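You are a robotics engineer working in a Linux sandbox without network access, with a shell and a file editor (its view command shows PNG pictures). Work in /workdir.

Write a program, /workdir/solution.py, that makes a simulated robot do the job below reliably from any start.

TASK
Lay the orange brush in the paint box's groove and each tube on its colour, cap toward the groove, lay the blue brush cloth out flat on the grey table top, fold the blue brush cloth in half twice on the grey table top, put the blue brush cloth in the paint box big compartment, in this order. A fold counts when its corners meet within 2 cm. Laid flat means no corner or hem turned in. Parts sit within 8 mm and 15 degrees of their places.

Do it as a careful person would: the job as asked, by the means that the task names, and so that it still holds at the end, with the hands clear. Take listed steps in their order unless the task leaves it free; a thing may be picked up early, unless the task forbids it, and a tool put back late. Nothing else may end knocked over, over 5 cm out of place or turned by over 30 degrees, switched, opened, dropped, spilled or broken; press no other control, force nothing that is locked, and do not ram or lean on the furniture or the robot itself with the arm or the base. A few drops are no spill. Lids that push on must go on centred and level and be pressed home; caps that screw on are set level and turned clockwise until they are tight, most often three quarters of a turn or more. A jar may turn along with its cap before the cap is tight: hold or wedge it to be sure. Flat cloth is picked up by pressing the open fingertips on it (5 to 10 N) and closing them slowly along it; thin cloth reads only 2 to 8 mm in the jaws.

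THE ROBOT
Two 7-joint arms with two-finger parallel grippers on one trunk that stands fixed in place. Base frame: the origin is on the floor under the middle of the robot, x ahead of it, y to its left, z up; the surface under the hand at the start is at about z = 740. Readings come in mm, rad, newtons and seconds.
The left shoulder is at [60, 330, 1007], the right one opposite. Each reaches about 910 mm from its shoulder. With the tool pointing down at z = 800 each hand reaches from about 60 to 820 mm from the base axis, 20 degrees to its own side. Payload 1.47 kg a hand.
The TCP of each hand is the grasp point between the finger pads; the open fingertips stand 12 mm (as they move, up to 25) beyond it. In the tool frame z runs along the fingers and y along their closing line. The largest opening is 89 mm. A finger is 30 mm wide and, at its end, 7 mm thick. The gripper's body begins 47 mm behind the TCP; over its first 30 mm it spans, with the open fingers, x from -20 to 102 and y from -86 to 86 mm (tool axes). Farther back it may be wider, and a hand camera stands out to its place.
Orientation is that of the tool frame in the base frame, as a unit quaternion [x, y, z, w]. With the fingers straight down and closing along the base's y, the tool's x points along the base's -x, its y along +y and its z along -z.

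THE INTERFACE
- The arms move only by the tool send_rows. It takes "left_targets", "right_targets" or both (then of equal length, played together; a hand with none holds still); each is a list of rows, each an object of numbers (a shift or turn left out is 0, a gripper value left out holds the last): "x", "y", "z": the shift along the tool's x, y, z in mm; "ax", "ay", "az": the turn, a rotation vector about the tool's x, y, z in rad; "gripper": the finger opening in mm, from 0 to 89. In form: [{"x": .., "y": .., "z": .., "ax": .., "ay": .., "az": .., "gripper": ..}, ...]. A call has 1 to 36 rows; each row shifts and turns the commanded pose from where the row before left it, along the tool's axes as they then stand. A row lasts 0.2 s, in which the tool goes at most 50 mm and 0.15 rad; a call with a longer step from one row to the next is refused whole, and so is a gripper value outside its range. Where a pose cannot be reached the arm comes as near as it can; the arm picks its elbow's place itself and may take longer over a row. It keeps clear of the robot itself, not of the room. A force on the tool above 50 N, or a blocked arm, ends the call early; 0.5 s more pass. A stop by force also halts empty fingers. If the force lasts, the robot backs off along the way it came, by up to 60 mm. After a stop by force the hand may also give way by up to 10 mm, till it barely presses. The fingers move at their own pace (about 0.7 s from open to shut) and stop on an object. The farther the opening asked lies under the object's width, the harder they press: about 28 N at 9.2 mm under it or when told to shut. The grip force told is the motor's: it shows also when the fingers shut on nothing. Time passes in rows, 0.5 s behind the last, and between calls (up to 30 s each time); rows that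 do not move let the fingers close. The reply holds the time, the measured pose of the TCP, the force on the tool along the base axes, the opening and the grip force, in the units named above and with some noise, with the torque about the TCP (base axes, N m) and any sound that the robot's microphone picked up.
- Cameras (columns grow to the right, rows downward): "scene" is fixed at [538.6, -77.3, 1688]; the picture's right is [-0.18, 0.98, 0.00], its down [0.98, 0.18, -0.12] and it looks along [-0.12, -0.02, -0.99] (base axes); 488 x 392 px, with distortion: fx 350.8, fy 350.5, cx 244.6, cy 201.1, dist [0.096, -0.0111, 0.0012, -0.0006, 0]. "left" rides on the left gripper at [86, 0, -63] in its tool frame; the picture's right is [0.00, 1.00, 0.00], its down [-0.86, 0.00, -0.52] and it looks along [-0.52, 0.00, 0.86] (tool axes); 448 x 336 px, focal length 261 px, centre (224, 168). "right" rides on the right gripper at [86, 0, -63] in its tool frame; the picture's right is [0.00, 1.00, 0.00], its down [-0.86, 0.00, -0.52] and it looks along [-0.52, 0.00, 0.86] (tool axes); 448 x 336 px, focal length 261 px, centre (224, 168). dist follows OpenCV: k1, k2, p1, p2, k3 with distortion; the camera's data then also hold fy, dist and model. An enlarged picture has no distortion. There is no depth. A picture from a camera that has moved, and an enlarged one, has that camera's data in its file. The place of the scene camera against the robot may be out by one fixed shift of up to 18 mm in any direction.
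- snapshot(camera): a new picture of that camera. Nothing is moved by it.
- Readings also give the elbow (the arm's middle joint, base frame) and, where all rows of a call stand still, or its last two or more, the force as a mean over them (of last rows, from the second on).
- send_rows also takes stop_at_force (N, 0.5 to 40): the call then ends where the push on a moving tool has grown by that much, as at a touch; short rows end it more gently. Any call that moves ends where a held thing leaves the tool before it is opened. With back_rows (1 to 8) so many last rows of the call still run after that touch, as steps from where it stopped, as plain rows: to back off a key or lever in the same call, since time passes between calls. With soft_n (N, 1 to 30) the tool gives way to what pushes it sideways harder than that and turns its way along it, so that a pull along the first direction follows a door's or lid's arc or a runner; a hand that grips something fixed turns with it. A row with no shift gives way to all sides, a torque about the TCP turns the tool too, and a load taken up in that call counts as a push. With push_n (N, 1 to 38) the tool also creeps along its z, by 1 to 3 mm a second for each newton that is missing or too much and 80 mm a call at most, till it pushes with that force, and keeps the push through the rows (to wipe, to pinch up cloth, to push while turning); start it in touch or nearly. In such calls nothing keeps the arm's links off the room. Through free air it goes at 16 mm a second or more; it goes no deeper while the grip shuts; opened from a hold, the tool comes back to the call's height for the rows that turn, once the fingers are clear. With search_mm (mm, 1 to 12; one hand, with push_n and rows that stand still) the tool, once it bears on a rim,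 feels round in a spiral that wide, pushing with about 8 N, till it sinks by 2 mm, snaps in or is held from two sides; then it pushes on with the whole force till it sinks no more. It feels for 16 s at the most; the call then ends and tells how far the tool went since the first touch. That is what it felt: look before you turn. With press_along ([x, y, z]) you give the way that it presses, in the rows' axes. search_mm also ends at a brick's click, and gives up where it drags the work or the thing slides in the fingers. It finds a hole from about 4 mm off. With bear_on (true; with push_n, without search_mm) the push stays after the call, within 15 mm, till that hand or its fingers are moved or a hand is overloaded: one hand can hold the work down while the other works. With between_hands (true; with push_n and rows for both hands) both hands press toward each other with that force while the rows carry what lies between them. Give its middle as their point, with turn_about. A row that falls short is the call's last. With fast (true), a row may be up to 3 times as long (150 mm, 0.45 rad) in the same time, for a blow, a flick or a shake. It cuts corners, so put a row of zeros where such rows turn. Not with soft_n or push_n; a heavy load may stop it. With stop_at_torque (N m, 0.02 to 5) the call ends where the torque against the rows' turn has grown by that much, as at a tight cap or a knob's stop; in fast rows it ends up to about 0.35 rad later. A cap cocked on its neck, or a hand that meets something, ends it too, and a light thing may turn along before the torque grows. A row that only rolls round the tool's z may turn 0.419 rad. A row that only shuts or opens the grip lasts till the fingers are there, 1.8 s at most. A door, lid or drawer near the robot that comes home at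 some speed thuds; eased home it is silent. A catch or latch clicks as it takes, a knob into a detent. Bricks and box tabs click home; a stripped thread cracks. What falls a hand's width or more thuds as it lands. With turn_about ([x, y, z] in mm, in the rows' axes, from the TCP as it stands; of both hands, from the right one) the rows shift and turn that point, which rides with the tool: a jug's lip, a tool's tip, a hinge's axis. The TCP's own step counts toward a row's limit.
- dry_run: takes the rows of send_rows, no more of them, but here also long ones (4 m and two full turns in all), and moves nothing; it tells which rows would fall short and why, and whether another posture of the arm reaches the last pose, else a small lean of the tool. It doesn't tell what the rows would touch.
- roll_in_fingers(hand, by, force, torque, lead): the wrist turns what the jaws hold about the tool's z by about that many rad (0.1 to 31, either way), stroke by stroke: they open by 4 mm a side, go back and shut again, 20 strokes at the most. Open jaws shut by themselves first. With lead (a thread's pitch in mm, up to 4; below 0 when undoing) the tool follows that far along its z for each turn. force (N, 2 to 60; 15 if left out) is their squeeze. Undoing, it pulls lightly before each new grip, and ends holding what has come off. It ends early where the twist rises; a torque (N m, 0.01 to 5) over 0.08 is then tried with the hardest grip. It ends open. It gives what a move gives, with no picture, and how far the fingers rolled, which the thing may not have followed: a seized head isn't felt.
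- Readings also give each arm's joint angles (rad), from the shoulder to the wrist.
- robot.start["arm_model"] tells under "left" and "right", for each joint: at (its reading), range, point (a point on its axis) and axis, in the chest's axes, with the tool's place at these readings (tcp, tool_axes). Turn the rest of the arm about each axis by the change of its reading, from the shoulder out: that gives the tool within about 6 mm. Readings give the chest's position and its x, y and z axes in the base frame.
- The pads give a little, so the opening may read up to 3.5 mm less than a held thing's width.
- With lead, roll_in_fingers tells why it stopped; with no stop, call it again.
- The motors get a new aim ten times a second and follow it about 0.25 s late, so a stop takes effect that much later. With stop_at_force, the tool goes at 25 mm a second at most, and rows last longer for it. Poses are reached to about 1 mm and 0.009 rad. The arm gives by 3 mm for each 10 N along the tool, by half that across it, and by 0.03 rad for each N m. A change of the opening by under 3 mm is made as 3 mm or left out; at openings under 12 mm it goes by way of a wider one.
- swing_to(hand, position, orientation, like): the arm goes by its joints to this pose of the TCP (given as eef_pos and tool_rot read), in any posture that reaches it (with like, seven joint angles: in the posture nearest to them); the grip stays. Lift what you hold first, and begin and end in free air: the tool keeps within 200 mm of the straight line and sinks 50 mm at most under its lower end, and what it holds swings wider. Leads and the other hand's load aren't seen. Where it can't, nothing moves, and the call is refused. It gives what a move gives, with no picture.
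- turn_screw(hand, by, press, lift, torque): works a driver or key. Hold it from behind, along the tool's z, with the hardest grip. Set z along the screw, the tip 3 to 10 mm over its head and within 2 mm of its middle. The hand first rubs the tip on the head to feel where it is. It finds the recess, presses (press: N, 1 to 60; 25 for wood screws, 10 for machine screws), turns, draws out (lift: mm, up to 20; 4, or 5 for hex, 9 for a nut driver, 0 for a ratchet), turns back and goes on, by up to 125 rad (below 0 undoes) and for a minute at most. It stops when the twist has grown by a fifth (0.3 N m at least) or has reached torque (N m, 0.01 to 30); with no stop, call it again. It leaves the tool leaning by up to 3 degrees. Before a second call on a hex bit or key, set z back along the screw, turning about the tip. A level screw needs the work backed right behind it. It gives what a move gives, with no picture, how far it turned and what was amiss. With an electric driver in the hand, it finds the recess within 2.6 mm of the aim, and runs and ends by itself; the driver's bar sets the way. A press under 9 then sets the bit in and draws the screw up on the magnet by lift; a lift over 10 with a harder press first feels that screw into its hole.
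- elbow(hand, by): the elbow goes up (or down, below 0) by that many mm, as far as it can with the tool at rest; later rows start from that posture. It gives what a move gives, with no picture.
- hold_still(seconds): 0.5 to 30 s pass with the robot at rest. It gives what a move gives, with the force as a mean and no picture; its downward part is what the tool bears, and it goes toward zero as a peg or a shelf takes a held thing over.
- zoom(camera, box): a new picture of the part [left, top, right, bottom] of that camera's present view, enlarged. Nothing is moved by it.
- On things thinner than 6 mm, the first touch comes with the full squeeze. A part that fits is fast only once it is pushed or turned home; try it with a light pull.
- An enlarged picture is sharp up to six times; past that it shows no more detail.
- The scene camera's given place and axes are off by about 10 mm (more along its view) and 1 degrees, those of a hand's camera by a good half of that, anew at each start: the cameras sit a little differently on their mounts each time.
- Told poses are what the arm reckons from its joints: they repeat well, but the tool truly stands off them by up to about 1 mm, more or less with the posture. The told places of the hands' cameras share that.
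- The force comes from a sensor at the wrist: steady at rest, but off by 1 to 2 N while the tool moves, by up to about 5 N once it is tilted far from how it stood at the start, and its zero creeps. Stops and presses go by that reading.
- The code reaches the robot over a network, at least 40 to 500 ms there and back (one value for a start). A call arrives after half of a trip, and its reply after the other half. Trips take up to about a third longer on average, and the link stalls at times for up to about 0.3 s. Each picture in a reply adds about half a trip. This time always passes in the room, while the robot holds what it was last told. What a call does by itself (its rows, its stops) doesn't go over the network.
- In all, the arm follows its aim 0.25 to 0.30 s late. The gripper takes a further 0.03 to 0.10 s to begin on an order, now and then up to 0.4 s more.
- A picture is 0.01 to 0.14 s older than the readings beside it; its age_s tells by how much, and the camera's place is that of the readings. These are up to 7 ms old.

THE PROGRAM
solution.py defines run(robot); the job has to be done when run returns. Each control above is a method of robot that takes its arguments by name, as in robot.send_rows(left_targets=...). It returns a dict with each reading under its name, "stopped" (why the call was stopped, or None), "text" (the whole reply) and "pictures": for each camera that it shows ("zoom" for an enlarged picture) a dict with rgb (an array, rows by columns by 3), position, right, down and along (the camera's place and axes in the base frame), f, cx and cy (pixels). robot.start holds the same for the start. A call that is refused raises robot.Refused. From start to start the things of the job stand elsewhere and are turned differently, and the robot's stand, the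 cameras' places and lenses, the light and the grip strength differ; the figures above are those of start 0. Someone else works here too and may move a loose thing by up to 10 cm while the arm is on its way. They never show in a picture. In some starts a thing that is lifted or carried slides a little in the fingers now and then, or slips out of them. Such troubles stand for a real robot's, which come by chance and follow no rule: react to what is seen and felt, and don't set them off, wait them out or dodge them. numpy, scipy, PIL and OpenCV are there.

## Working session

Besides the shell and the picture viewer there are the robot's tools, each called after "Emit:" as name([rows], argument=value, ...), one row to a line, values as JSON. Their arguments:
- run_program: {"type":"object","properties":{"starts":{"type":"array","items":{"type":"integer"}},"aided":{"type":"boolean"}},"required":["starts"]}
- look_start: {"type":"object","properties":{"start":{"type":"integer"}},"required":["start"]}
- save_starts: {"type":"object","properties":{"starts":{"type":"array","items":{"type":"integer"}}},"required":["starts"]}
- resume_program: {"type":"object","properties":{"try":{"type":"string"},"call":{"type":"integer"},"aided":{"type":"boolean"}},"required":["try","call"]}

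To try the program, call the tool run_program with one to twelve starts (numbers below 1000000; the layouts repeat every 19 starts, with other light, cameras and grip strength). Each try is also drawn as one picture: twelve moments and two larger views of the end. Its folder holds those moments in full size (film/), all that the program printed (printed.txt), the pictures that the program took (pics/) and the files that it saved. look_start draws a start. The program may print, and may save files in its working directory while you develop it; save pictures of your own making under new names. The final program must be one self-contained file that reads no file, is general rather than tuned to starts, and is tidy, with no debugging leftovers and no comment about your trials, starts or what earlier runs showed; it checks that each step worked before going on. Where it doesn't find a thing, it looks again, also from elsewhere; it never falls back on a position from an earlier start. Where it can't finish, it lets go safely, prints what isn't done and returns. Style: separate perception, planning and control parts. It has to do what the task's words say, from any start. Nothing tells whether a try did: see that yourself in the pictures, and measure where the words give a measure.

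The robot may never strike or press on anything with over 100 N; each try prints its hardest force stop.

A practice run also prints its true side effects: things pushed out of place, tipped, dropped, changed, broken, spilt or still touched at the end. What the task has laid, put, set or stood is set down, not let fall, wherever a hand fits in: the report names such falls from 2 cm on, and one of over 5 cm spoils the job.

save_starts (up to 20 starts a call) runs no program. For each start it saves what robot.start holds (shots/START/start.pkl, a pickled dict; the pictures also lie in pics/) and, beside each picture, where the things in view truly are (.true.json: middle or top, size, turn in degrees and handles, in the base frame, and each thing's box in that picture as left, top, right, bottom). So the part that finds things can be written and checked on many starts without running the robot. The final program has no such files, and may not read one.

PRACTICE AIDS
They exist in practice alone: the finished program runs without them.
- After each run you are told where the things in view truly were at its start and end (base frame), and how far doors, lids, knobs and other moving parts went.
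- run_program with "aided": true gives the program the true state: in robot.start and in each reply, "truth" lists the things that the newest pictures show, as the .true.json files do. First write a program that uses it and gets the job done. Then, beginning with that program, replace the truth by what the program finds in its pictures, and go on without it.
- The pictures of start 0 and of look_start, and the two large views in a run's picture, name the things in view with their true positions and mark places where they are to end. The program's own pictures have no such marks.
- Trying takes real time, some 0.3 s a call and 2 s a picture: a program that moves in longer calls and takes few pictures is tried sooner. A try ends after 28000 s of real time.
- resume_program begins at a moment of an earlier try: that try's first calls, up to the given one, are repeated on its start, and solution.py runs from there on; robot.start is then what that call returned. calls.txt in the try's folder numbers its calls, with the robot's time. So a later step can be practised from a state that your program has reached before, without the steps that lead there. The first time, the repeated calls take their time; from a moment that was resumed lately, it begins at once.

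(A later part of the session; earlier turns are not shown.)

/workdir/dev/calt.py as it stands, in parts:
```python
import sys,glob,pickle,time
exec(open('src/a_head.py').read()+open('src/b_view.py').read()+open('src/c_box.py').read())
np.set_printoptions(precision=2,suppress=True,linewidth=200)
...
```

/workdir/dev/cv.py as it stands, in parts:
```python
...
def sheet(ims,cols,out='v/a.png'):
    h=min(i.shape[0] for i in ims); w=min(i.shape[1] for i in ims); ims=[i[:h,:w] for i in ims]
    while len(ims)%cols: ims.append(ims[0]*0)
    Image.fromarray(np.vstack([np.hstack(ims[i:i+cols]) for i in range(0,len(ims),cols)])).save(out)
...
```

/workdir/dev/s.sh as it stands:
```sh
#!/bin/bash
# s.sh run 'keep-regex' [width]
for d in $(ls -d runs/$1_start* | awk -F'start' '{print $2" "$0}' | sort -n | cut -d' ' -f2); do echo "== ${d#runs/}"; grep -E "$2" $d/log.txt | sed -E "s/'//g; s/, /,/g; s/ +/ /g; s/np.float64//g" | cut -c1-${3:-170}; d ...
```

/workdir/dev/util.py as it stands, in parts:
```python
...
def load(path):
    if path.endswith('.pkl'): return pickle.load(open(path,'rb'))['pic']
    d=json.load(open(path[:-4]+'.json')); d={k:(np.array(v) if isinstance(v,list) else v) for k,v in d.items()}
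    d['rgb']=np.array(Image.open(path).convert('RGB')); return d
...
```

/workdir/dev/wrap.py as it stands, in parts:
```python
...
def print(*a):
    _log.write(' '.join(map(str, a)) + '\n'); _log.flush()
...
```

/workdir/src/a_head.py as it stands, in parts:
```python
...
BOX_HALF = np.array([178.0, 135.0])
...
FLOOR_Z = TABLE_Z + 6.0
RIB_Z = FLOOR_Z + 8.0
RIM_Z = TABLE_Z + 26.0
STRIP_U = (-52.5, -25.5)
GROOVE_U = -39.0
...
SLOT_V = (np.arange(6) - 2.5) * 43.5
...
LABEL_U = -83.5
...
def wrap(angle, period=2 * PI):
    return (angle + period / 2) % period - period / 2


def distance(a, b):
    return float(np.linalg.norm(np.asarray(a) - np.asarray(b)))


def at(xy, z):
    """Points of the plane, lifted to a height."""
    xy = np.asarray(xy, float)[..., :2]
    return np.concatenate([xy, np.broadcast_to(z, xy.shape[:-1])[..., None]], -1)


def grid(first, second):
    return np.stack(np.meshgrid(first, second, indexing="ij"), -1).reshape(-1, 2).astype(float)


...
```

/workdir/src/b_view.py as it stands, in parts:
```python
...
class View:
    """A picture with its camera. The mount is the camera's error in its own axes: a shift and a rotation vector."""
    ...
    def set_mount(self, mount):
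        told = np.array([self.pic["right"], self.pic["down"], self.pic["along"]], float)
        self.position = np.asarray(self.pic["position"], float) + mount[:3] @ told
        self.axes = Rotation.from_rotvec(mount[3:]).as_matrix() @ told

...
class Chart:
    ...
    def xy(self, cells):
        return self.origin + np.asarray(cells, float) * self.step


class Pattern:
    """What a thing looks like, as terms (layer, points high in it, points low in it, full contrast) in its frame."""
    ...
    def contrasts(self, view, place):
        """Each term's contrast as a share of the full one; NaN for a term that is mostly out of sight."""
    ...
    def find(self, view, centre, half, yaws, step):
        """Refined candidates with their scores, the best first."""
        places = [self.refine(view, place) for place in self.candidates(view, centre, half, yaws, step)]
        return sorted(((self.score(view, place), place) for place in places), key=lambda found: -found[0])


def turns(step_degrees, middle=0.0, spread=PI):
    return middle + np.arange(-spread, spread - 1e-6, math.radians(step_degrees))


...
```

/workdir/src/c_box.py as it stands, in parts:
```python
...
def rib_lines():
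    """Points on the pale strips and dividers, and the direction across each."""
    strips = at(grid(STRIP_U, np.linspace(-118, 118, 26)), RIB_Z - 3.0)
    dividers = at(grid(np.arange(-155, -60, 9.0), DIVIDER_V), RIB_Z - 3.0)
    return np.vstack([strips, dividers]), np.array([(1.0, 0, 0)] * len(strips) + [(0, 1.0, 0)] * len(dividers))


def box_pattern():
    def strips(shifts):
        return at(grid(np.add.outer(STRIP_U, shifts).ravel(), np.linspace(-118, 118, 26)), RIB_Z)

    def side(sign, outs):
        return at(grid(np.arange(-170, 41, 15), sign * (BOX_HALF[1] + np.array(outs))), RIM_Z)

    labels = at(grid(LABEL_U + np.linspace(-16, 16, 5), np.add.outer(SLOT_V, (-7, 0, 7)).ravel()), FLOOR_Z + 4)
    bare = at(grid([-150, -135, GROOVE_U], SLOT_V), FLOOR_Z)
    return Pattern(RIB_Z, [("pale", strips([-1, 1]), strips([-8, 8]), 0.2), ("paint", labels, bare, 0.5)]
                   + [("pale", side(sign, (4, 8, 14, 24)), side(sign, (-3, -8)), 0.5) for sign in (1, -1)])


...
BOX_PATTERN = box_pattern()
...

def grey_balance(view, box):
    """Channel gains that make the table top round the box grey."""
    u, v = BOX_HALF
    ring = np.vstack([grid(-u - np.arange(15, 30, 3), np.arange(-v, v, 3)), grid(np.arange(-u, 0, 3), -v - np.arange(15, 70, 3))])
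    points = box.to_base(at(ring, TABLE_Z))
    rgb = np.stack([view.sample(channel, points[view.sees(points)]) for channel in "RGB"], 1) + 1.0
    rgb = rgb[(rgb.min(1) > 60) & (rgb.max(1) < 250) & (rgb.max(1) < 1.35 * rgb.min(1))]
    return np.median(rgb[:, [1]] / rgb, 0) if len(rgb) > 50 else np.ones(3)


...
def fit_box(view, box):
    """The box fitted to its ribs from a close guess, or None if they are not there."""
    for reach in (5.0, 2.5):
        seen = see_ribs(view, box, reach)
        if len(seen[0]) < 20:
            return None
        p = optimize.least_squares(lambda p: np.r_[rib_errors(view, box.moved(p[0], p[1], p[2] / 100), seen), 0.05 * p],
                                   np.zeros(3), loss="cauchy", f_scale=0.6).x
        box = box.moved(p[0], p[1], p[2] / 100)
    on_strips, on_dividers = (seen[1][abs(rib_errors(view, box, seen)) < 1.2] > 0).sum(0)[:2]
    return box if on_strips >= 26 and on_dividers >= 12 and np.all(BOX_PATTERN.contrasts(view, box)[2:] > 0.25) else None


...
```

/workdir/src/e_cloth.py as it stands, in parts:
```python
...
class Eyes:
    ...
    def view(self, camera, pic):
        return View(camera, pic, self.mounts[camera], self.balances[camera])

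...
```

```bash
cd /workdir && cat runs/039_start13/log.txt | cut -c1-230 | head -90; ls runs/039_start13 runs/039_start15; cat dev/cv.py dev/rv.py dev/r.sh dev/both.sh
```

```text
[1] t=3.8 move/travel/rest l [330.1, 559.9, 1000.6] F=[0.0, -0.2, 0.2] o=88.8 j=[ 0.1 -0.5 -0.7] r [329.7, -559.3, 1000.2] F=[0.2, -0.1, -0.1] o=88.8 j=[ 0.3 -0.7 -0.8]
[2] PIC scene search_box-survey-experiment
[3] t=13.7 move/travel/look_down r [366.7, 181.6, 1072.6] F=[0.0, 0.4, 0.1] o=88.8 j=[-1.  -0.5  1.9]
[4] PIC right approach_box-survey-experiment
[5] t=18.3 move/travel/survey r [367.2, 151.4, 898.0] F=[0.1, 0.2, -0.1] o=88.8 j=[-1.6 -0.3  2.5]
[6] PIC right survey-experiment
[7] t=23.3 move/travel/rest r [329.8, -559.9, 1000.6] F=[0.2, 0.2, -0.1] o=88.8 j=[-2.4  1.   2.2]
[8] t=24.3 move/go/rise r [329.7, -559.9, 1000.6] F=[0.1, 0.1, -0.2] o=88.8 j=[-2.4  1.   2.2]
[9] SWING swing_to right ['travel', 'rest', 'look_down', 'approach_box'] [-0.29, -0.438, -0.356, 2.34, -0.157, 1.22, -2.136] None
[10] t=29.1 move/go/unwind r [329.8, -560.3, 1000.0] F=[0.2, 0.0, -0.2] o=88.8 j=[-0.3 -0.4 -0.4]
[11] t=33.8 move/travel/look_down l [361.0, 179.3, 1071.6] F=[0.0, 0.5, 0.1] o=88.8 j=[-0.2 -1.1  0.6]
[12] PIC left approach_box-survey-experiment
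[13] t=36.0 move/travel/look_down l [375.5, 274.1, 1041.3] F=[-0.3, 0.1, 0.1] o=88.8 j=[-0.2 -1.1  0.4]
[14] PIC left approach_box-survey-experiment
[15] t=38.4 move/travel/look_down l [345.4, 228.7, 1122.0] F=[-0.1, 0.3, -0.1] o=88.8 j=[-0.2 -1.1  0.4]
[16] PIC left approach_box-survey-experiment
[17] t=41.8 move/travel/rest l [329.8, 560.2, 1000.5] F=[-0.2, -0.1, 0.3] o=88.8 j=[-0.5 -0.4 -0.2]
[18] PIC scene search_box-survey-experiment
[19] t=49.4 move/travel/look_down r [366.7, 181.6, 1068.7] F=[-0.2, 0.1, 0.0] o=88.8 j=[-0.9 -0.9  1.5]
[20] t=50.6 move/travel/look_down r [366.3, 181.2, 1072.0] F=[-0.2, 0.3, -0.1] o=88.8 j=[-0.9 -0.9  1.5]
[21] PIC right approach_box-survey-experiment
[22] t=55.4 move/travel/survey r [365.3, 152.4, 898.9] F=[0.3, 0.2, 0.1] o=88.8 j=[-1.3 -0.4  2.2]
[23] PIC right survey-experiment
[24] t=59.9 move/travel/rest r [330.6, -560.2, 998.2] F=[0.2, 0.1, -0.2] o=88.8 j=[-2.3  1.2  2.2]
[25] t=60.9 move/go/rise r [330.1, -559.7, 998.1] F=[0.2, 0.0, -0.2] o=88.8 j=[-2.3  1.2  2.2]
[26] SWING swing_to right ['travel', 'rest', 'look_down', 'approach_box'] [-0.291, -0.445, -0.353, 2.346, -0.161, 1.218, -2.129] None
[27] t=65.4 move/go/unwind r [330.7, -560.1, 1000.2] F=[0.3, 0.2, -0.1] o=88.8 j=[-0.3 -0.4 -0.4]
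[28] t=68.2 move/travel/look_down l [360.0, 178.8, 1071.9] F=[-0.1, 0.3, 0.2] o=88.8 j=[-0.2 -1.1  0.6]
[29] PIC left approach_box-survey-experiment
[30] t=70.6 move/travel/look_down l [375.9, 274.4, 1041.7] F=[-0.2, 0.2, 0.2] o=88.8 j=[-0.2 -1.1  0.3]
[31] PIC left approach_box-survey-experiment
[32] t=72.5 move/travel/look_down l [346.0, 229.0, 1121.2] F=[-0.2, 0.2, -0.1] o=88.8 j=[-0.2 -1.1  0.4]
[33] PIC left approach_box-survey-experiment
[34] t=75.8 move/travel/rest l [329.6, 560.0, 1000.0] F=[0.0, -0.3, 0.3] o=88.8 j=[-0.4 -0.4 -0.2]
[35] PIC scene search_box-survey-experiment
[36] t=85.4 move/travel/look_down r [364.6, 180.5, 1073.8] F=[-0.1, 0.5, 0.3] o=88.8 j=[-0.9 -0.9  1.5]
[37] t=86.6 move/travel/look_down r [367.3, 181.1, 1071.5] F=[-0.3, 0.5, 0.2] o=88.8 j=[-0.9 -0.9  1.5]
[38] PIC right approach_box-survey-experiment
[39] t=91.4 move/travel/survey r [365.7, 151.0, 898.1] F=[-0.2, 0.3, 0.1] o=88.8 j=[-1.3 -0.4  2.2]
[40] PIC right survey-experiment
[41] t=96.5 move/travel/rest r [328.0, -559.4, 1002.3] F=[0.2, -0.1, 0.1] o=88.8 j=[-2.3  1.2  2.2]
[42] t=97.7 move/travel/rest r [330.0, -559.6, 1000.1] F=[0.1, 0.3, 0.1] o=88.8 j=[-2.3  1.2  2.2]
[43] t=98.7 move/go/rise r [329.9, -559.7, 1000.1] F=[0.1, 0.3, 0.2] o=88.8 j=[-2.3  1.2  2.2]
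[44] SWING swing_to right ['travel', 'rest', 'look_down', 'approach_box'] [-0.29, -0.438, -0.356, 2.34, -0.157, 1.222, -2.136] None
[45] t=103.3 move/go/unwind r [329.5, -560.5, 1000.1] F=[0.0, 0.3, 0.1] o=88.8 j=[-0.3 -0.4 -0.4]
[46] t=106.1 move/travel/look_down l [360.2, 179.0, 1071.8] F=[-0.3, 0.3, 0.1] o=88.8 j=[-0.1 -1.1  0.5]
[47] PIC left approach_box-survey-experiment
[48] t=108.4 move/travel/look_down l [375.0, 274.9, 1042.1] F=[-0.1, -0.1, 0.2] o=88.8 j=[-0.2 -1.1  0.3]
[49] PIC left approach_box-survey-experiment
[50] t=113.2 move/travel/survey l [367.8, 270.0, 898.5] F=[-0.2, -0.2, 0.4] o=88.8 j=[ 0.3 -0.5 -0.2]
[51] PIC left survey-experiment
[52] t=117.1 move/travel/survey l [336.3, 262.6, 867.3] F=[0.0, 0.0, 0.5] o=88.8 j=[-0.  -0.5  0.3]
[53] PIC left survey-experiment
[54] t=121.0 move/travel/survey l [367.0, 254.4, 898.4] F=[-0.2, 0.0, 0.2] o=88.8 j=[-0.5 -0.5  0.8]
[55] PIC left survey-experiment
CAL [437.  179.8] 0.31 inf
CRASH Traceback (most recent call last):
  File "solution.py", line 1556, in run
    try: globals().get('experiment', _run)(spy)
         ~~~~~~~~~~~~~~~~~~~~~~~~~~~~~~~~~^^^^^
  File "solution.py", line 1601, in experiment
    job = Job(robot); job.survey(); job.uncover(); job.stow_parts(); job.lay_flat(); job.fold_once()
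                      ~~~~~~~~~~^^
  File "solution.py", line 1296, in survey
    raise Unfinished("the paint box is not plain to see")
<run_path>.Unfinished: the paint box is not plain to see

END t 121.0
runs/039_start13:
calls.txt
film
film.png
log.txt
p002_scene_search_box-survey-experiment.pkl
p004_right_approach_box-survey-experiment.pkl
p006_right_survey-experiment.pkl
p012_left_approach_box-survey-experiment.pkl
p014_left_approach_box-survey-experiment.pkl
p016_left_approach_box-survey-experiment.pkl
p018_scene_search_box-survey-experiment.pkl
p021_right_approach_box-survey-experiment.pkl
p023_right_survey-experiment.pkl
p029_left_approach_box-survey-experiment.pkl
p031_left_approach_box-survey-experiment.pkl
p033_left_approach_box-survey-experiment.pkl
p035_scene_search_box-survey-experiment.pkl
p038_right_approach_box-survey-experiment.pkl
p040_right_survey-experiment.pkl
p047_left_approach_box-survey-experiment.pkl
p049_left_approach_box-survey-experiment.pkl
p051_left_survey-experiment.pkl
p053_left_survey-experiment.pkl
p055_left_survey-experiment.pkl
pics
printed.txt
solution.py

runs/039_start15:
calls.txt
film
film.png
log.txt
p002_scene_search_box-survey-experiment.pkl
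p004_right_approach_box-survey-experiment.pkl
p006_right_survey-experiment.pkl
p012_left_approach_box-survey-experiment.pkl
p014_left_approach_box-survey-experiment.pkl
p016_left_survey-experiment.pkl
p018_left_survey-experiment.pkl
p020_left_survey-experiment.pkl
p022_scene_search_box-survey-experiment.pkl
p025_right_approach_box-survey-experiment.pkl
p027_right_survey-experiment.pkl
p033_left_approach_box-survey-experiment.pkl
p035_left_approach_box-survey-experiment.pkl
p037_left_survey-experiment.pkl
p039_left_survey-experiment.pkl
p041_left_survey-experiment.pkl
p043_scene_search_box-survey-experiment.pkl
p046_right_approach_box-survey-experiment.pkl
p048_right_survey-experiment.pkl
p054_left_approach_box-survey-experiment.pkl
p056_left_approach_box-survey-experiment.pkl
p058_left_survey-experiment.pkl
p060_left_survey-experiment.pkl
p062_left_survey-experiment.pkl
pics
printed.txt
solution.py
import sys,glob,pickle
exec(''.join(open(f).read() for f in sorted(glob.glob('src/[a-e]_*.py'))))
from PIL import Image
def loadv(f):
    D=pickle.load(open(f,'rb')); cam=f.split('/')[-1].split('_')[1]
    return View(cam,D['pic'],D['mounts'][cam],D['balances'][cam]),D['truth']
def top(v,c,hx,hy,res=1.0,z=743,gain=True):
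    xs=np.arange(c[0]+hx,c[0]-hx,-res); ys=np.arange(c[1]+hy,c[1]-hy,-res)
    P=at(grid(xs,ys),z).reshape(len(xs),len(ys),3); uv=v.project(P).astype(np.float32)
    im=cv2.remap(v.rgb,uv[...,0],uv[...,1],cv2.INTER_CUBIC)
    return np.ascontiguousarray(np.clip(im,0,255).astype(np.uint8)),lambda p:(int((c[1]+hy-p[1])/res),int((c[0]+hx-p[0])/res))
def sheet(ims,cols,out='v/a.png'):
    h=min(i.shape[0] for i in ims); w=min(i.shape[1] for i in ims); ims=[i[:h,:w] for i in ims]
    while len(ims)%cols: ims.append(ims[0]*0)
    Image.fromarray(np.vstack([np.hstack(ims[i:i+cols]) for i in range(0,len(ims),cols)])).save(out)
def runs(pre): return sorted(glob.glob(f'runs/{pre}_start*'),key=lambda d:int(d.split('start')[1]))
if __name__=='__main__':
    # cv.py run glob index cols hx hy res
    pre,g,k,cols,hx,hy,res=sys.argv[1:8]; ims=[]
    for d in runs(pre):
        fs=sorted(glob.glob(d+'/p*_'+g+'.pkl'))
        try: f=fs[int(k)]
        except IndexError: continue
        v,T=loadv(f); t=[x for x in T or [] if x['name']=='blue brush cloth']; c=find_cloth(v,v.position[:2],400)
        if c is None: continue
        im,px=top(v,c.centre,int(hx),int(hy),float(res))
        for p in c.corners: cv2.circle(im,px(p),2,(255,0,255),-1)
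        for i,p in enumerate(t[0]['own_corners'] if t else []): cv2.circle(im,px(p),2,[(255,0,0),(0,160,0),(255,255,0),(0,0,0)][i],-1)
        cv2.putText(im,d.split('start')[1],(3,12),0,0.45,(255,0,255)); ims.append(im)
    sheet(ims,int(cols))
# rv.py n : hand picture and last top view of the last n runs
import sys,os
exec(open('dev/cv.py').read().split("if __name__")[0])
ims=[]
for d in sorted(glob.glob('runs/*'),key=lambda d:d)[-int(sys.argv[1]):]:
    fs=sorted(glob.glob(d+'/p*.pkl')); g=[f for f in fs if 'see_cloth' not in f and 'resume' not in f and 'scene' not in f]
    if g: ims.append(cv2.resize(pickle.load(open(g[-1],'rb'))['pic']['rgb'][96:336,94:354],(260,240)))
    v,T=loadv(fs[-1]); t=[x for x in T or [] if x['name']=='blue brush cloth']; c=find_cloth(v,v.position[:2],400)
    im,px=top(v,c.centre,120,130,1.0)
    for i,p in enumerate(t[0]['own_corners'] if t else []): cv2.circle(im,px(p),2,[(255,0,0),(0,160,0),(255,255,0),(0,0,0)][i],-1)
    cv2.putText(im,d[5:8],(3,12),0,0.45,(255,0,255)); ims.append(im)
sheet(ims,min(len(ims),6))
#!/bin/bash
dev/s.sh $1 "${2:-RES|PINCH|CRASH|STOP|SHORT|Error}" ${3:-110} | tr '\n' ' ' | sed -E 's/== [0-9]+_start/\n/g; s/PINCH (left|right) [0-9] /o/g; s/RES//g; s/ +/ /g'; echo
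#!/bin/bash
python dev/cv.py $1 'right_see_cloth-fold[2_][-a]*' -1 6 110 100 1.0; cp v/a.png v/b.png; python dev/cv.py $1 'left_see_cloth-put*' -1 6 120 140 1.4; python -c "
import cv2,numpy as np
a,b=cv2.imread('v/b.png'),cv2.imread('v/a.png'); cv2.imwrite('v/a.png',np.vstack([a,cv2.resize(b,(a.shape[1],b.shape[0]))]))"
```

```bash
cd /workdir && grep -E 'CAL|PIC|CLOTH|LAYOUT|NOTE|STOP' runs/039_start15/log.txt | cut -c1-200 | head -50
```

```text
[2] PIC scene search_box-survey-experiment
[4] PIC right approach_box-survey-experiment
[6] PIC right survey-experiment
[12] PIC left approach_box-survey-experiment
[14] PIC left approach_box-survey-experiment
[16] PIC left survey-experiment
[18] PIC left survey-experiment
[20] PIC left survey-experiment
CAL [439.  179.1] -0.49 inf
[22] PIC scene search_box-survey-experiment
[25] PIC right approach_box-survey-experiment
[27] PIC right survey-experiment
[33] PIC left approach_box-survey-experiment
[35] PIC left approach_box-survey-experiment
[37] PIC left survey-experiment
[39] PIC left survey-experiment
[41] PIC left survey-experiment
CAL [439.  179.1] -0.46 inf
[43] PIC scene search_box-survey-experiment
[46] PIC right approach_box-survey-experiment
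[48] PIC right survey-experiment
[54] PIC left approach_box-survey-experiment
[56] PIC left approach_box-survey-experiment
[58] PIC left survey-experiment
[60] PIC left survey-experiment
[62] PIC left survey-experiment
CAL [438.9 179.1] -0.47 inf
```

```bash
cd /workdir && cat > /tmp/a.py <<'EOF'
exec(open('dev/cv.py').read().split("if __name__")[0])
ims=[]
for d,n in (('039_start13',(4,12,14,16)),('039_start15',(4,12,14,16))):
    for k in n:
        f=glob.glob(f'runs/{d}/p{k:03d}*')[0]; D=pickle.load(open(f,'rb')); ims.append(D['pic']['rgb'])
        v=View(f.split('/')[-1].split('_')[1],D['pic'])
        print(d,k,[(round(s,2),p.xy.round(),round(p.yaw,2),BOX_PATTERN.contrasts(v,p).round(2)) for s,p in BOX_PATTERN.find(v,(438,180),140,turns(2,0,0.3),3.0)][:3], D['balances'])
sheet(ims,4)
EOF
python /tmp/a.py
```

```text
039_start13 4 [(0.61, array([441., 180.]), 0.01, array([1.42, 1.26, 1.43, 1.47], dtype=float32)), (0.2, array([469., 180.]), 0.01, array([0.67, 0.45, 1.36, 1.47], dtype=float32)), (0.09, array([538., 181.]), 0.01, array([0.75, 0.21, 0.89, 1.56], dtype=float32))] {'left': array([1., 1., 1.]), 'right': array([1., 1., 1.]), 'scene': array([0.98311615, 1.        , 0.98605907])}
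039_start13 12 [(0.19, array([441., 254.]), -0.0, array([1.23, 0.57, 1.27, 0.56], dtype=float32)), (0.18, array([441., 174.]), -0.0, array([1.61, 1.01, 1.39, 0.29], dtype=float32)), (0.07, array([468., 174.]), -0.0, array([0.81, 0.39, 1.36, 0.31], dtype=float32))] {'left': array([1., 1., 1.]), 'right': array([1.0310185 , 1.        , 0.97673798]), 'scene': array([0.98311615, 1.        , 0.98605907])}
039_start13 14 [(0.15, array([442., 263.]), 0.0, array([1.05, 0.71, 0.45, 0.89], dtype=float32)), (0.13, array([442., 177.]), -0.0, array([1.68, 1.12, 0.83, 0.27], dtype=float32)), (0.04, array([469., 177.]), 0.0, array([0.95, 0.33, 0.8 , 0.26], dtype=float32))] {'left': array([1., 1., 1.]), 'right': array([1.0310185 , 1.        , 0.97673798]), 'scene': array([0.98311615, 1.        , 0.98605907])}
039_start13 16 [(0.15, array([440., 258.]), 0.01, array([1.2 , 0.5 , 1.02, 0.55], dtype=float32)), (0.11, array([441., 178.]), 0.01, array([1.68, 1.05, 0.54, 0.31], dtype=float32)), (0.04, array([468., 178.]), 0.01, array([0.86, 0.38, 0.55, 0.32], dtype=float32))] {'left': array([1., 1., 1.]), 'right': array([1.0310185 , 1.        , 0.97673798]), 'scene': array([0.98311615, 1.        , 0.98605907])}
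039_start15 4 [(0.24, array([441., 176.]), 0.0, array([1.95, 1.07, 1.35, 0.38], dtype=float32)), (0.23, array([441., 256.]), -0.0, array([1.45, 0.61, 1.19, 0.66], dtype=float32)), (0.1, array([468., 176.]), -0.0, array([0.95, 0.42, 1.37, 0.39], dtype=float32))] {'left': array([1., 1., 1.]), 'right': array([1., 1., 1.]), 'scene': array([1.03232324, 1.        , 0.95936292])}
039_start15 12 [(0.22, array([430., 263.]), -0.0, array([1.29, 0.84, 0.91, 0.58], dtype=float32)), (0.15, array([430., 174.]), -0.01, array([1.67, 0.63, 1.48, 0.34], dtype=float32)), (0.06, array([457., 178.]), -0.01, array([0.78, 0.39, 1.6 , 0.29], dtype=float32))] {'left': array([1., 1., 1.]), 'right': array([1.04012108, 1.        , 0.95082033]), 'scene': array([1.03232324, 1.        , 0.95936292])}
039_start15 14 [(0.2, array([431., 270.]), -0.01, array([1.23, 0.71, 0.56, 1.01], dtype=float32)), (0.12, array([431., 185.]), -0.01, array([1.73, 1.15, 0.68, 0.28], dtype=float32)), (0.04, array([458., 185.]), -0.0, array([1.  , 0.36, 0.65, 0.27], dtype=float32))] {'left': array([1., 1., 1.]), 'right': array([1.04012108, 1.        , 0.95082033]), 'scene': array([1.03232324, 1.        , 0.95936292])}
039_start15 16 [(0.0, array([440., 275.]), -0.01, array([1.49, 0.89, 0.13,  nan])), (0.0, array([467., 275.]), -0.01, array([1.32, 0.36, 0.04,  nan])), (0.0, array([504., 298.]), 0.31, array([0.69, 0.3 , 0.55,  nan]))] {'left': array([1.08586287, 1.        , 0.96667969]), 'right': array([1.04012108, 1.        , 0.95082033]), 'scene': array([1.03232324, 1.        , 0.95936292])}
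```

View /workdir/v/a.png

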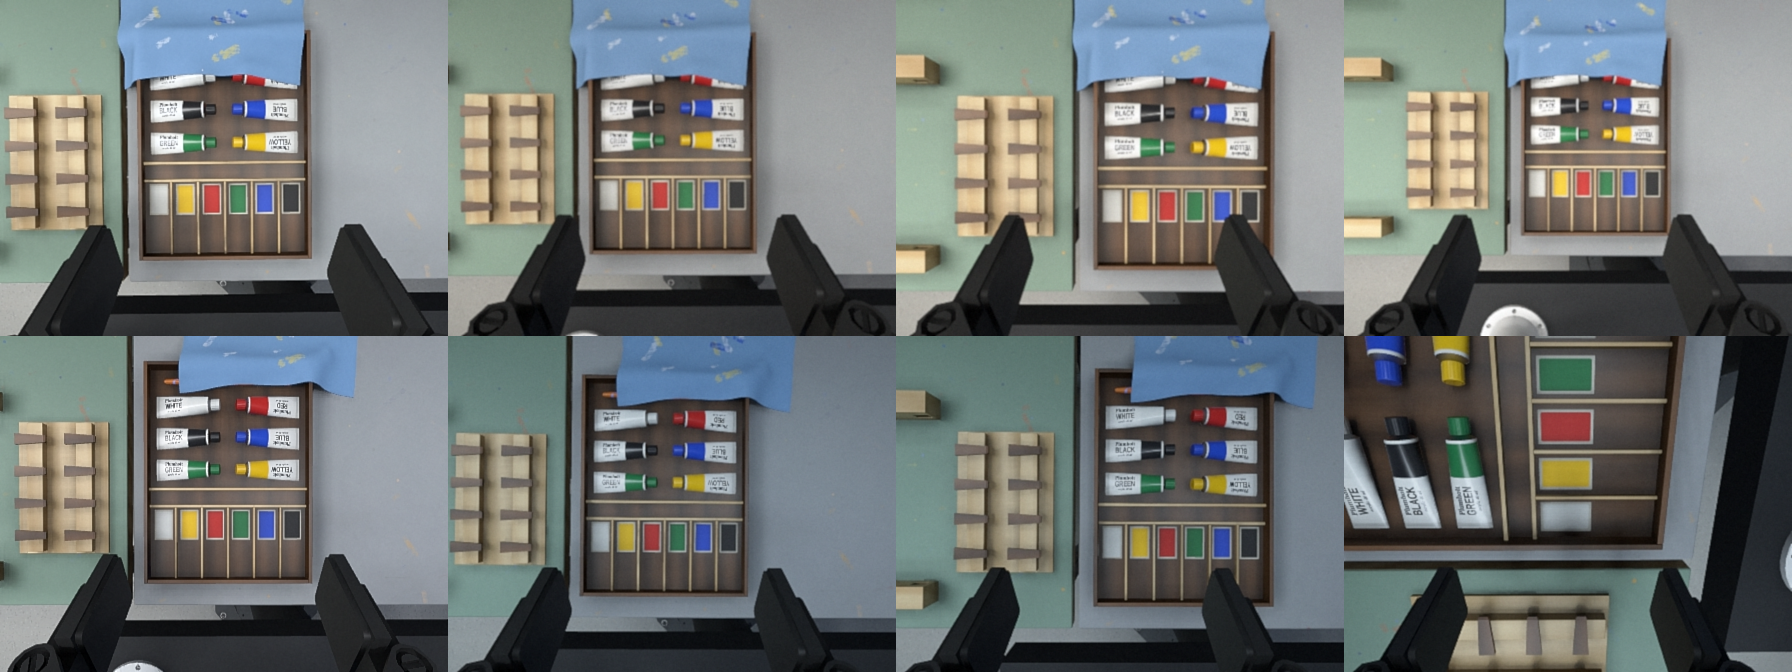

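```bash
cd /workdir && ls runs/*/p*approach_box*.pkl | wc -l; ls runs/*/p*search_box*.pkl | wc -l; ls shots | wc -l; ls runs/*/p*see_box*.pkl | wc -l; cat > /tmp/a.py <<'EOF'
exec(open('dev/cv.py').read().split("if __name__")[0])
for f in ('runs/039_start13/p012*','runs/039_start13/p004*','runs/039_start15/p012*','runs/039_start15/p004*'):
    f=glob.glob(f)[0]; D=pickle.load(open(f,'rb')); print({k:v for k,v in D['pic'].items() if k!='rgb'})
    v=View(f.split('/')[-1].split('_')[1],D['pic'])
    for dz in (-24,-16,-8,0,8,16,24):
        v.set_mount(np.array([0,0,dz,0,0,0.]))
        s,p=[(s,p) for s,p in BOX_PATTERN.find(v,(438,180),20,turns(2,0,0.1),3.0)][0]
        print(dz,round(s,2),p.xy.round(),BOX_PATTERN.contrasts(v,p).round(2))
print([t for t in D['truth'] if 'box' in t['name']])
EOF
python /tmp/a.py
```

```text
143
75
19
422
{'position': array([ 402.2,  179.1, 1168.7]), 'right': array([-1.9e-03, -1.0e+00, -8.0e-04]), 'down': array([-1.    ,  0.0019, -0.0021]), 'along': array([ 2.1e-03,  8.0e-04, -1.0e+00]), 'f': 260.8, 'cx': 224.0, 'cy': 168.0, 'age_s': 0.028}
-24 0.59 [442. 179.] [1.33 1.23 1.53 1.4 ]
-16 0.57 [442. 178.] [1.38 1.24 1.43 1.32]
-8 0.29 [441. 176.] [1.51 1.08 1.38 0.49]
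0 0.18 [441. 174.] [1.6  1.01 1.39 0.29]
8 0.13 [441. 171.] [1.5  0.74 1.41 0.26]
16 0.23 [441. 192.] [1.4  0.34 1.79 1.25]
24 0.23 [441. 191.] [1.43 0.34 1.62 1.3 ]
{'position': array([ 408. ,  181.2, 1170.5]), 'right': array([-0.0045, -1.    ,  0.0013]), 'down': array([-1.0e+00,  4.5e-03, -1.0e-04]), 'along': array([ 1.0e-04, -1.3e-03, -1.0e+00]), 'f': 260.8, 'cx': 224.0, 'cy': 168.0, 'age_s': 0.039}
-24 0.57 [442. 179.] [1.09 1.25 1.67 1.47]
-16 0.6 [441. 178.] [1.14 1.26 1.78 1.61]
-8 0.62 [441. 177.] [1.26 1.25 1.77 1.55]
0 0.61 [441. 180.] [1.42 1.26 1.43 1.46]
8 0.29 [442. 177.] [1.57 1.1  1.47 0.47]
16 0.16 [442. 174.] [1.7  1.   1.5  0.25]
24 0.15 [442. 172.] [1.55 0.76 1.45 0.3 ]
{'position': array([ 402. ,  175.9, 1164.7]), 'right': array([ 0.0026, -1.    ,  0.0047]), 'down': array([-1.0e+00, -2.6e-03,  9.0e-04]), 'along': array([-9.0e-04, -4.7e-03, -1.0e+00]), 'f': 260.8, 'cx': 224.0, 'cy': 168.0, 'age_s': 0.027}
-24 0.56 [430. 187.] [1.53 1.32 1.66 1.  ]
-16 0.45 [430. 185.] [1.62 1.33 1.41 0.74]
-8 0.2 [430. 182.] [1.69 1.1  1.6  0.3 ]
0 0.14 [430. 179.] [1.71 0.98 1.62 0.21]
8 0.18 [430. 176.] [1.64 0.7  1.63 0.37]
16 0.3 [431. 196.] [1.49 0.54 1.54 0.99]
24 0.19 [431. 197.] [1.5  0.39 1.15 0.85]
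{'position': array([ 390.7,  188. , 1169.1]), 'right': array([ 5.0e-04, -1.0e+00,  5.6e-03]), 'down': array([-1.0e+00, -5.0e-04, -2.3e-03]), 'along': array([ 0.0023, -0.0056, -1.    ]), 'f': 260.8, 'cx': 224.0, 'cy': 168.0, 'age_s': 0.026}
-24 0.69 [443. 179.] [1.52 1.26 1.65 1.86]
-16 0.61 [441. 180.] [1.61 1.27 1.4  1.37]
-8 0.49 [441. 179.] [1.77 1.27 1.   1.08]
0 0.24 [441. 176.] [1.96 1.07 1.33 0.38]
8 0.18 [441. 173.] [1.9  0.84 1.45 0.32]
16 0.15 [440. 171.] [1.81 0.67 1.46 0.3 ]
24 0.29 [440. 192.] [1.64 0.39 2.01 1.37]
[{'name': 'paint box big compartment', 'top': [512.0, 180.0, 746.0], 'size': [258.0, 196.0], 'yaw': -90.0}]
```

```bash
cd /workdir && cat > /tmp/a.py <<'EOF'
exec(open('dev/cv.py').read().split("if __name__")[0])
import re,time
def mk(outs,ins):
    def strips(shifts):
        return at(grid(np.add.outer(STRIP_U, shifts).ravel(), np.linspace(-118, 118, 26)), RIB_Z)
    def side(sign, outs):
        return at(grid(np.arange(-170, 41, 15), sign * (BOX_HALF[1] + np.array(outs))), RIM_Z)
    labels = at(grid(LABEL_U + np.linspace(-16, 16, 5), np.add.outer(SLOT_V, (-7, 0, 7)).ravel()), FLOOR_Z + 4)
    bare = at(grid([-150, -135, GROOVE_U], SLOT_V), FLOOR_Z)
    return Pattern(RIB_Z, [("pale", strips([-1, 1]), strips([-8, 8]), 0.2), ("paint", labels, bare, 0.5)]
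                   + [("pale", side(sign, outs), side(sign, ins), 0.5) for sign in (1, -1)])
P=mk(eval(sys.argv[1]),eval(sys.argv[2]))
Y0={0:80,18:130,3:230,8:230,16:230}
res=[]
fs=[f for f in sorted(glob.glob('runs/*/p*approach_box*.pkl')) if int(f.split('/')[-1][1:4])<13]
for f in fs[::2]+glob.glob('runs/039_start1[35]/p0[01]*approach*'):
    st=int(f.split('start')[1].split('/')[0]); y0=Y0.get(st%19,180)
    D=pickle.load(open(f,'rb')); v=View(f.split('/')[-1].split('_')[1],D['pic'])
    for dz in (-8,8):
        v.set_mount(np.array([0,0,dz,0,0,0.]))
        F=P.find(v,(438,y0),140,turns(4,0,0.14),3.0)
        good=max([s for s,p in F if distance(p.xy,(438,y0))<22]+[0]); bad=max([s for s,p in F if distance(p.xy,(438,y0))>=22]+[0])
        res.append((round(good,2),round(bad,2),f[5:24],dz))
print(sys.argv[1:],len(res),sorted(res,key=lambda r:r[0]/max(r[1],.01))[:6],'min good',min(r[0] for r in res),'max bad',max(r[1] for r in res))
EOF
(python /tmp/a.py '(4,8,14,24)' '(-3,-8)' & python /tmp/a.py '(8,14,20,28)' '(-6,-11,-16)'; wait; python /tmp/a.py '(6,12,18,26)' '(-8,-14,-20,-26)' & python /tmp/a.py '(4,8,14,24)' '(-5,-9,-13)'; wait)
```

```text
['(8,14,20,28)', '(-6,-11,-16)'] 132 [(0.22, 0.2, '039_start15/p012_le', 8), (0.22, 0.2, '039_start15/p012_le', 8), (0.55, 0.3, '036_start0/p012_rig', 8), (0.56, 0.3, '039_start0/p004_rig', 8), (0.57, 0.3, '036_start0/p006_rig', 8), (0.54, 0.27, '025_start0/p004_rig', 8)] min good 0.17 max bad 0.3
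['(4,8,14,24)', '(-3,-8)'] 132 [(0.0, 0.2, '025_start0/p004_rig', 8), (0.0, 0.17, '025_start0/p008_rig', 8), (0.0, 0.26, '036_start0/p006_rig', 8), (0.0, 0.2, '036_start0/p012_rig', 8), (0.0, 0.2, '039_start0/p004_rig', 8), (0.15, 0.27, '020_start104/p004_r', 8)] min good 0.0 max bad 0.28
['(4,8,14,24)', '(-5,-9,-13)'] 132 [(0.32, 0.35, '036_start0/p006_rig', 8), (0.27, 0.26, '039_start0/p004_rig', 8), (0.28, 0.26, '036_start0/p012_rig', 8), (0.28, 0.25, '025_start0/p004_rig', 8), (0.18, 0.16, '039_start15/p012_le', 8), (0.18, 0.16, '039_start15/p012_le', 8)] min good 0.1 max bad 0.35
['(6,12,18,26)', '(-8,-14,-20,-26)'] 132 [(0, 0.07, '020_start101/p004_r', -8), (0, 0.12, '020_start102/p004_r', -8), (0, 0.12, '025_start2/p012_lef', -8), (0, 0.11, '028_start2/p012_lef', -8), (0, 0.12, '036_start2/p012_lef', -8), (0.28, 0.14, '039_start15/p012_le', 8)] min good 0 max bad 0.23
```

```bash
cd /workdir && python - <<'EOF'
import re
s=open('src/c_box.py').read()
old=s[s.index('def box_pattern():'):s.index('def grey_balance')]
new='''def box_pattern(dz=0.0):
    """The box, dz higher than it stands: so it looks to a camera whose place is off along its view."""
    def strips(shifts):
        return at(grid(np.add.outer(STRIP_U, shifts).ravel(), np.linspace(-118, 118, 26)), RIB_Z + dz)

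    def side(sign, outs):
        return at(grid(np.arange(-170, 41, 15), sign * (BOX_HALF[1] + np.array(outs))), RIM_Z + dz)

    labels = at(grid(LABEL_U + np.linspace(-16, 16, 5), np.add.outer(SLOT_V, (-7, 0, 7)).ravel()), FLOOR_Z + 4 + dz)
    bare = at(grid([-150, -135, GROOVE_U], SLOT_V), FLOOR_Z + dz)
    return Pattern(RIB_Z + dz, [("pale", strips([-1, 1]), strips([-8, 8]), 0.2), ("paint", labels, bare, 0.5)]
                   + [("pale", side(sign, (7, 13, 20, 28)), side(sign, (-6, -11, -16)), 0.5) for sign in (1, -1)])


RIBS = rib_lines()
BOX_PATTERNS = [box_pattern(dz) for dz in (0.0, -20.0, 20.0)]


def find_box(view, centre, half, yaws):
    """A rough place of the box, or None."""
    found = [pattern.find(view, centre, half, yaws, 3.0)[:1] for pattern in BOX_PATTERNS]
    score, box = max(sum(found, []), key=lambda found: found[0], default=(0.0, None))
    return box if score > 0.3 else None


'''
s=s.replace(old,new).replace('np.all(BOX_PATTERN.contrasts(view, box)[2:] > 0.25)','np.all(BOX_PATTERNS[0].contrasts(view, box)[2:] > 0.25)')
open('src/c_box.py','w').write(s)
EOF
cat > /tmp/a.py <<'EOF'
exec(open('dev/cv.py').read().split("if __name__")[0])
import re,time
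Y0={0:80,18:130,3:230,8:230,16:230}
res=[]; scene=sys.argv[1]=='s'
fs=[f for f in sorted(glob.glob('runs/*/p*approach_box*.pkl' if not scene else 'runs/*/p002*search_box*.pkl')) if int(f.split('/')[-1][1:4])<13]
seen=set(); t0=time.time()
for f in fs[::-1]:
    st=int(f.split('start')[1].split('/')[0]); y0=Y0.get(st%19,180); cam=f.split('/')[-1].split('_')[1]
    if (st,cam) in seen: continue
    seen.add((st,cam))
    D=pickle.load(open(f,'rb')); v=View(cam,D['pic'])
    for dz in (-8,8) if not scene else (0,):
        v.set_mount(np.array([0,0,dz,0,0,0.]))
        F=sum([P.find(v,(438,y0),140,turns(4,0,0.14),3.0) if not scene else P.find(v,(560,0),450,turns(4),3.0) for P in BOX_PATTERNS],[])
        R=45 if scene else 25
        good=max([s for s,p in F if distance(p.xy,(438,y0))<R and abs(wrap(p.yaw))<.2]+[0]); bad=max([s for s,p in F if distance(p.xy,(438,y0))>=R or abs(wrap(p.yaw))>.2]+[0])
        res.append((round(good,2),round(bad,2),f[5:24],dz))
print(sys.argv[1:],len(res),sorted(res,key=lambda r:r[0]/max(r[1],.01))[:6],'min good',min(r[0] for r in res),'max bad',max(r[1] for r in res),(time.time()-t0)/len(res))
EOF
python /tmp/a.py s & python /tmp/a.py h; wait
cat > /tmp/b.py <<'EOF'
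import glob,pickle,numpy as np
np.set_printoptions(precision=1,suppress=True,linewidth=200)
seen=set();M=[]
for f in sorted(glob.glob('runs/*/p*see_cloth-uncover*.pkl'))[::-1]:
    st=int(f.split('start')[1].split('/')[0])
    if st in seen: continue
    seen.add(st); D=pickle.load(open(f,'rb'))
    for h in ('left','right'): M.append(D['mounts'][h]*[1,1,1,1e3,1e3,1e3])
M=np.array(M); print(len(M),M.mean(0),M.std(0),abs(M).max(0))
EOF
python /tmp/b.py
```

```text
['h'] 122 [(0.52, 0.23, '020_start106/p004_r', 8), (0.48, 0.21, '039_start15/p012_le', 8), (0.6, 0.26, '036_start10/p004_ri', 8), (0.53, 0.22, '039_start18/p004_ri', 8), (0.61, 0.25, '039_start14/p004_ri', 8), (0.69, 0.28, '036_start12/p004_ri', -8)] min good 0.48 max bad 0.28 0.6627542093151906
['s'] 30 [(0, 0.54, '039_start16/p002_sc', 0), (0.6, 0.37, '036_start10/p002_sc', 0), (0.57, 0.35, '020_start102/p002_s', 0), (0.59, 0.36, '020_start101/p002_s', 0), (0.56, 0.34, '036_start12/p002_sc', 0), (0.43, 0.26, '039_start0/p002_sce', 0)] min good 0 max bad 0.54 11.45111924012502
58 [0.2 0.7 0.6 1.4 1.5 1.2] [3.2 3.1 7.  6.7 5.6 4.9] [ 6.8  7.6 19.1 15.2 15.7 12.2]
```

```bash
cd /workdir && grep -E 'CAL|CLOTH|TRUE|LAYOUT|NOTE|STOP' runs/039_start6/log.txt | cut -c1-330 | head -40
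```

```text
CAL [437.1 180.8] 0.11 0.78
CLOTH [[572, 303], [539, 2], [901, -46], [924, 259]] len [302.2 365.  305.8 354.3] gaps [11.   4.   3.5  3.5] area 0.954 True
TRUE  [[575, 291, 748], [542, 3, 741], [900, -44, 741], [925, 257, 741]] 770.0 1.0 {}
NOTE not still there left
CLOTH [[571, 305], [537, 2], [901, -46], [924, 257]] len [304.9 367.7 303.3 356.6] gaps [13.6  5.8  3.2  1.2] area 0.958 True
TRUE  [[575, 291, 748], [542, 3, 741], [900, -44, 741], [925, 257, 741]] 770.0 1.0 {}
CLOTH [[652, 219], [677, -84], [952, -35], [898, 245]] len [303.7 280.3 285.  247. ] gaps [6.  3.3 6.7 2.6] area 0.714 True
TRUE  [[655, 216, 741], [677, -83, 741], [949, -48, 728], [899, 245, 741]] 769.0 0.77 {}
LAYOUT [437.5 180.1] 0.1 red:[549,114],90 e[1,-1] blue:[496,114],90 e[0,0] green:[444,247],-90 e[0,1] yellow:[444,114],91 e[0,0] white:[549,246],-90 e[1,0] black:[496,247],-90 e[0,1] brush:[590,182],-91 e[1,1]
LAYOUT [437.  180.6] 0.2 red:[548,114],90 e[0,-1] blue:[496,114],91 e[0,0] green:[444,247],-90 e[0,1] yellow:[444,115],90 e[0,1] white:[548,247],-90 e[0,1] black:[496,247],-90 e[0,1] brush:[398,178],-90 e[0,0]
LAYOUT [437.2 181.5] -0.0 red:[548,115],90 e[0,0] blue:[496,115],90 e[0,0] green:[444,248],-90 e[0,1] yellow:[444,115],90 e[0,0] white:[326,288],-3 e[0,2] black:[496,248],-90 e[0,1] brush:[398,179],-91 e[0,0]
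LAYOUT [437.3 181.2] -0.1 red:[548,115],90 e[0,0] blue:[496,115],90 e[0,0] green:[444,247],-90 e[0,0] yellow:[444,115],90 e[0,0] white:[326,288],-3 e[0,2] black:[325,78],5 e[0,0] brush:[398,179],-90 e[0,0]
   STOP stopped in row 9 (left hand): the held thing left the tool; the commanded pose is now the measured one
LAYOUT [464.6 181.3] 0.0 red:[548,115],90 e[0,0] blue:[390,122],49 e[0,1] green:[444,248],-90 e[0,1] yellow:[445,114],90 e[1,-1] white:[326,288],-3 e[0,2] black:[325,77],4 e[0,-1]
LAYOUT [437.8 181.6] -0.0 red:[548,115],90 e[0,0] blue:[390,121],48 e[0,0] green:[444,247],-90 e[0,0] yellow:[444,115],89 e[0,0] white:[328,289],2 e[0,1] black:[325,77],3 e[0,-1]
   STOP stopped in row 6 (left hand): the held thing left the tool; the commanded pose is now the measured one
LAYOUT [465.  181.3] -0.0 red:[548,115],90 e[0,0] blue:[353,122],12 e[-2,0] green:[444,248],-90 e[0,1] yellow:[444,115],90 e[0,0] white:[328,289],2 e[0,1] black:[325,77],5 e[0,-1] brush:[399,180],-87 e[1,1]
LAYOUT [437.7 172.5] -0.0 red:[548,114],90 e[0,-1] blue:[353,121],11 e[-2,-2] green:[444,247],-90 e[0,0] yellow:[445,115],89 e[1,0] white:[328,289],-0 e[-1,1] black:[325,77],5 e[0,-1]
LAYOUT [464.7 181.4] -0.2 red:[548,115],90 e[0,0] blue:[353,121],11 e[-2,-2] green:[444,247],-90 e[0,0] yellow:[445,115],89 e[1,0] white:[328,290],-0 e[-1,2] black:[325,77],4 e[0,-1]
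LAYOUT [437.7 172.4] 0.0 red:[548,115],90 e[0,0] blue:[353,121],11 e[-2,-2] green:[445,247],-90 e[1,0] yellow:[445,115],90 e[1,0] white:[328,289],1 e[0,1] black:[325,78],4 e[0,0]
   STOP stopped in row 4 (left hand): the force on the tool changed by as much as was asked; the commanded pose now lies on the row's line, as far a
LAYOUT [464.7 181.4] -0.0 red:[548,115],89 e[0,0] blue:[354,122],12 e[-1,-1] green:[444,247],-91 e[0,0] yellow:[445,115],90 e[1,0] white:[328,289],1 e[0,1] black:[325,77],4 e[0,-1] brush:[398,180],-87 e[0,1]
NOTE unconfirmed brush
LAYOUT [437.9 172.4] -0.0 red:[548,114],90 e[0,-1] blue:[353,121],11 e[-2,-2] green:[444,247],-90 e[0,0] yellow:[445,115],89 e[1,0] white:[328,289],1 e[0,1] black:[325,77],5 e[0,-1]
   STOP stopped in row 4 (left hand): the force on the tool changed by as much as was asked; the commanded pose now lies on the row's line, as far a
LAYOUT [464.8 181.5] -0.0 red:[548,115],90 e[0,0] blue:[354,122],11 e[-1,-1] green:[444,247],-90 e[0,0] yellow:[444,115],90 e[0,0] white:[328,289],1 e[0,1] black:[325,77],4 e[0,-1] brush:[399,181],-87 e[1,2]
LAYOUT [437.6 172.2] -0.0 red:[548,115],90 e[0,0] blue:[353,121],11 e[-2,-2] green:[444,247],-90 e[0,0] yellow:[444,115],89 e[0,0] white:[328,289],1 e[0,1] black:[325,77],5 e[0,-1]
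   STOP stopped in row 4 (left hand): the force on the tool changed by as much as was asked; the commanded pose now lies on the row's line, as far a
LAYOUT [464.9 181.2] -0.1 red:[548,115],90 e[0,0] blue:[353,122],11 e[-2,-1] green:[444,247],-90 e[0,0] yellow:[444,115],90 e[0,0] white:[328,289],1 e[0,1] black:[325,77],4 e[0,-1]
LAYOUT [437.8 181.5] -0.1 red:[548,115],90 e[0,0] blue:[353,121],11 e[-2,-2] green:[444,248],-91 e[0,1] yellow:[445,115],89 e[1,0] white:[328,289],2 e[-1,1] black:[325,77],5 e[0,-1] brush:[399,181],-87 e[1,2]
   STOP stopped in row 6 (left hand): the force on the tool changed by as much as was asked; the commanded pose now lies on the row's line, as far a
LAYOUT [437.6 174. ] -0.1 red:[548,115],90 e[0,0] blue:[354,121],11 e[-1,-2] green:[445,247],-90 e[1,0] yellow:[324,247],-0 e[1,0] white:[328,289],2 e[-1,1] black:[325,77],5 e[0,-1] brush:[399,181],-87 e[1,2]
   STOP stopped in row 4 (left hand): the force on the tool changed by as much as was asked; the commanded pose now lies on the row's line, as far a
LAYOUT [464.8 181.6] 0.0 red:[548,115],90 e[0,0] blue:[354,122],11 e[-1,-1] green:[445,248],-90 e[1,1] yellow:[323,247],-1 e[0,0] white:[327,289],2 e[-2,1] black:[325,77],4 e[0,-1] brush:[399,181],-87 e[1,2]
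NOTE unconfirmed brush
LAYOUT [437.5 173.3] -0.2 red:[548,115],90 e[0,0] blue:[353,121],11 e[-2,-2] green:[444,248],-89 e[0,1] yellow:[323,247],-0 e[0,0] white:[328,289],1 e[-1,1] black:[325,77],4 e[0,-1] brush:[398,181],-87 e[0,2]
   STOP stopped in row 4 (left hand): the force on the tool changed by as much as was asked; the commanded pose now lies on the row's line, as far a
LAYOUT [464.8 181.5] -0.0 red:[548,115],90 e[0,0] blue:[354,122],11 e[-1,-1] green:[445,248],-90 e[1,1] yellow:[323,247],0 e[0,0] white:[328,289],1 e[-1,1] black:[325,78],4 e[0,0] brush:[398,181],-87 e[0,2]
NOTE unconfirmed brush
LAYOUT [437.6 173.6] -0.1 red:[548,115],90 e[0,0] blue:[353,121],11 e[-2,-2] green:[444,248],-90 e[0,1] yellow:[323,247],-0 e[0,0] white:[328,289],1 e[-1,1] black:[325,77],4 e[0,-1]
```

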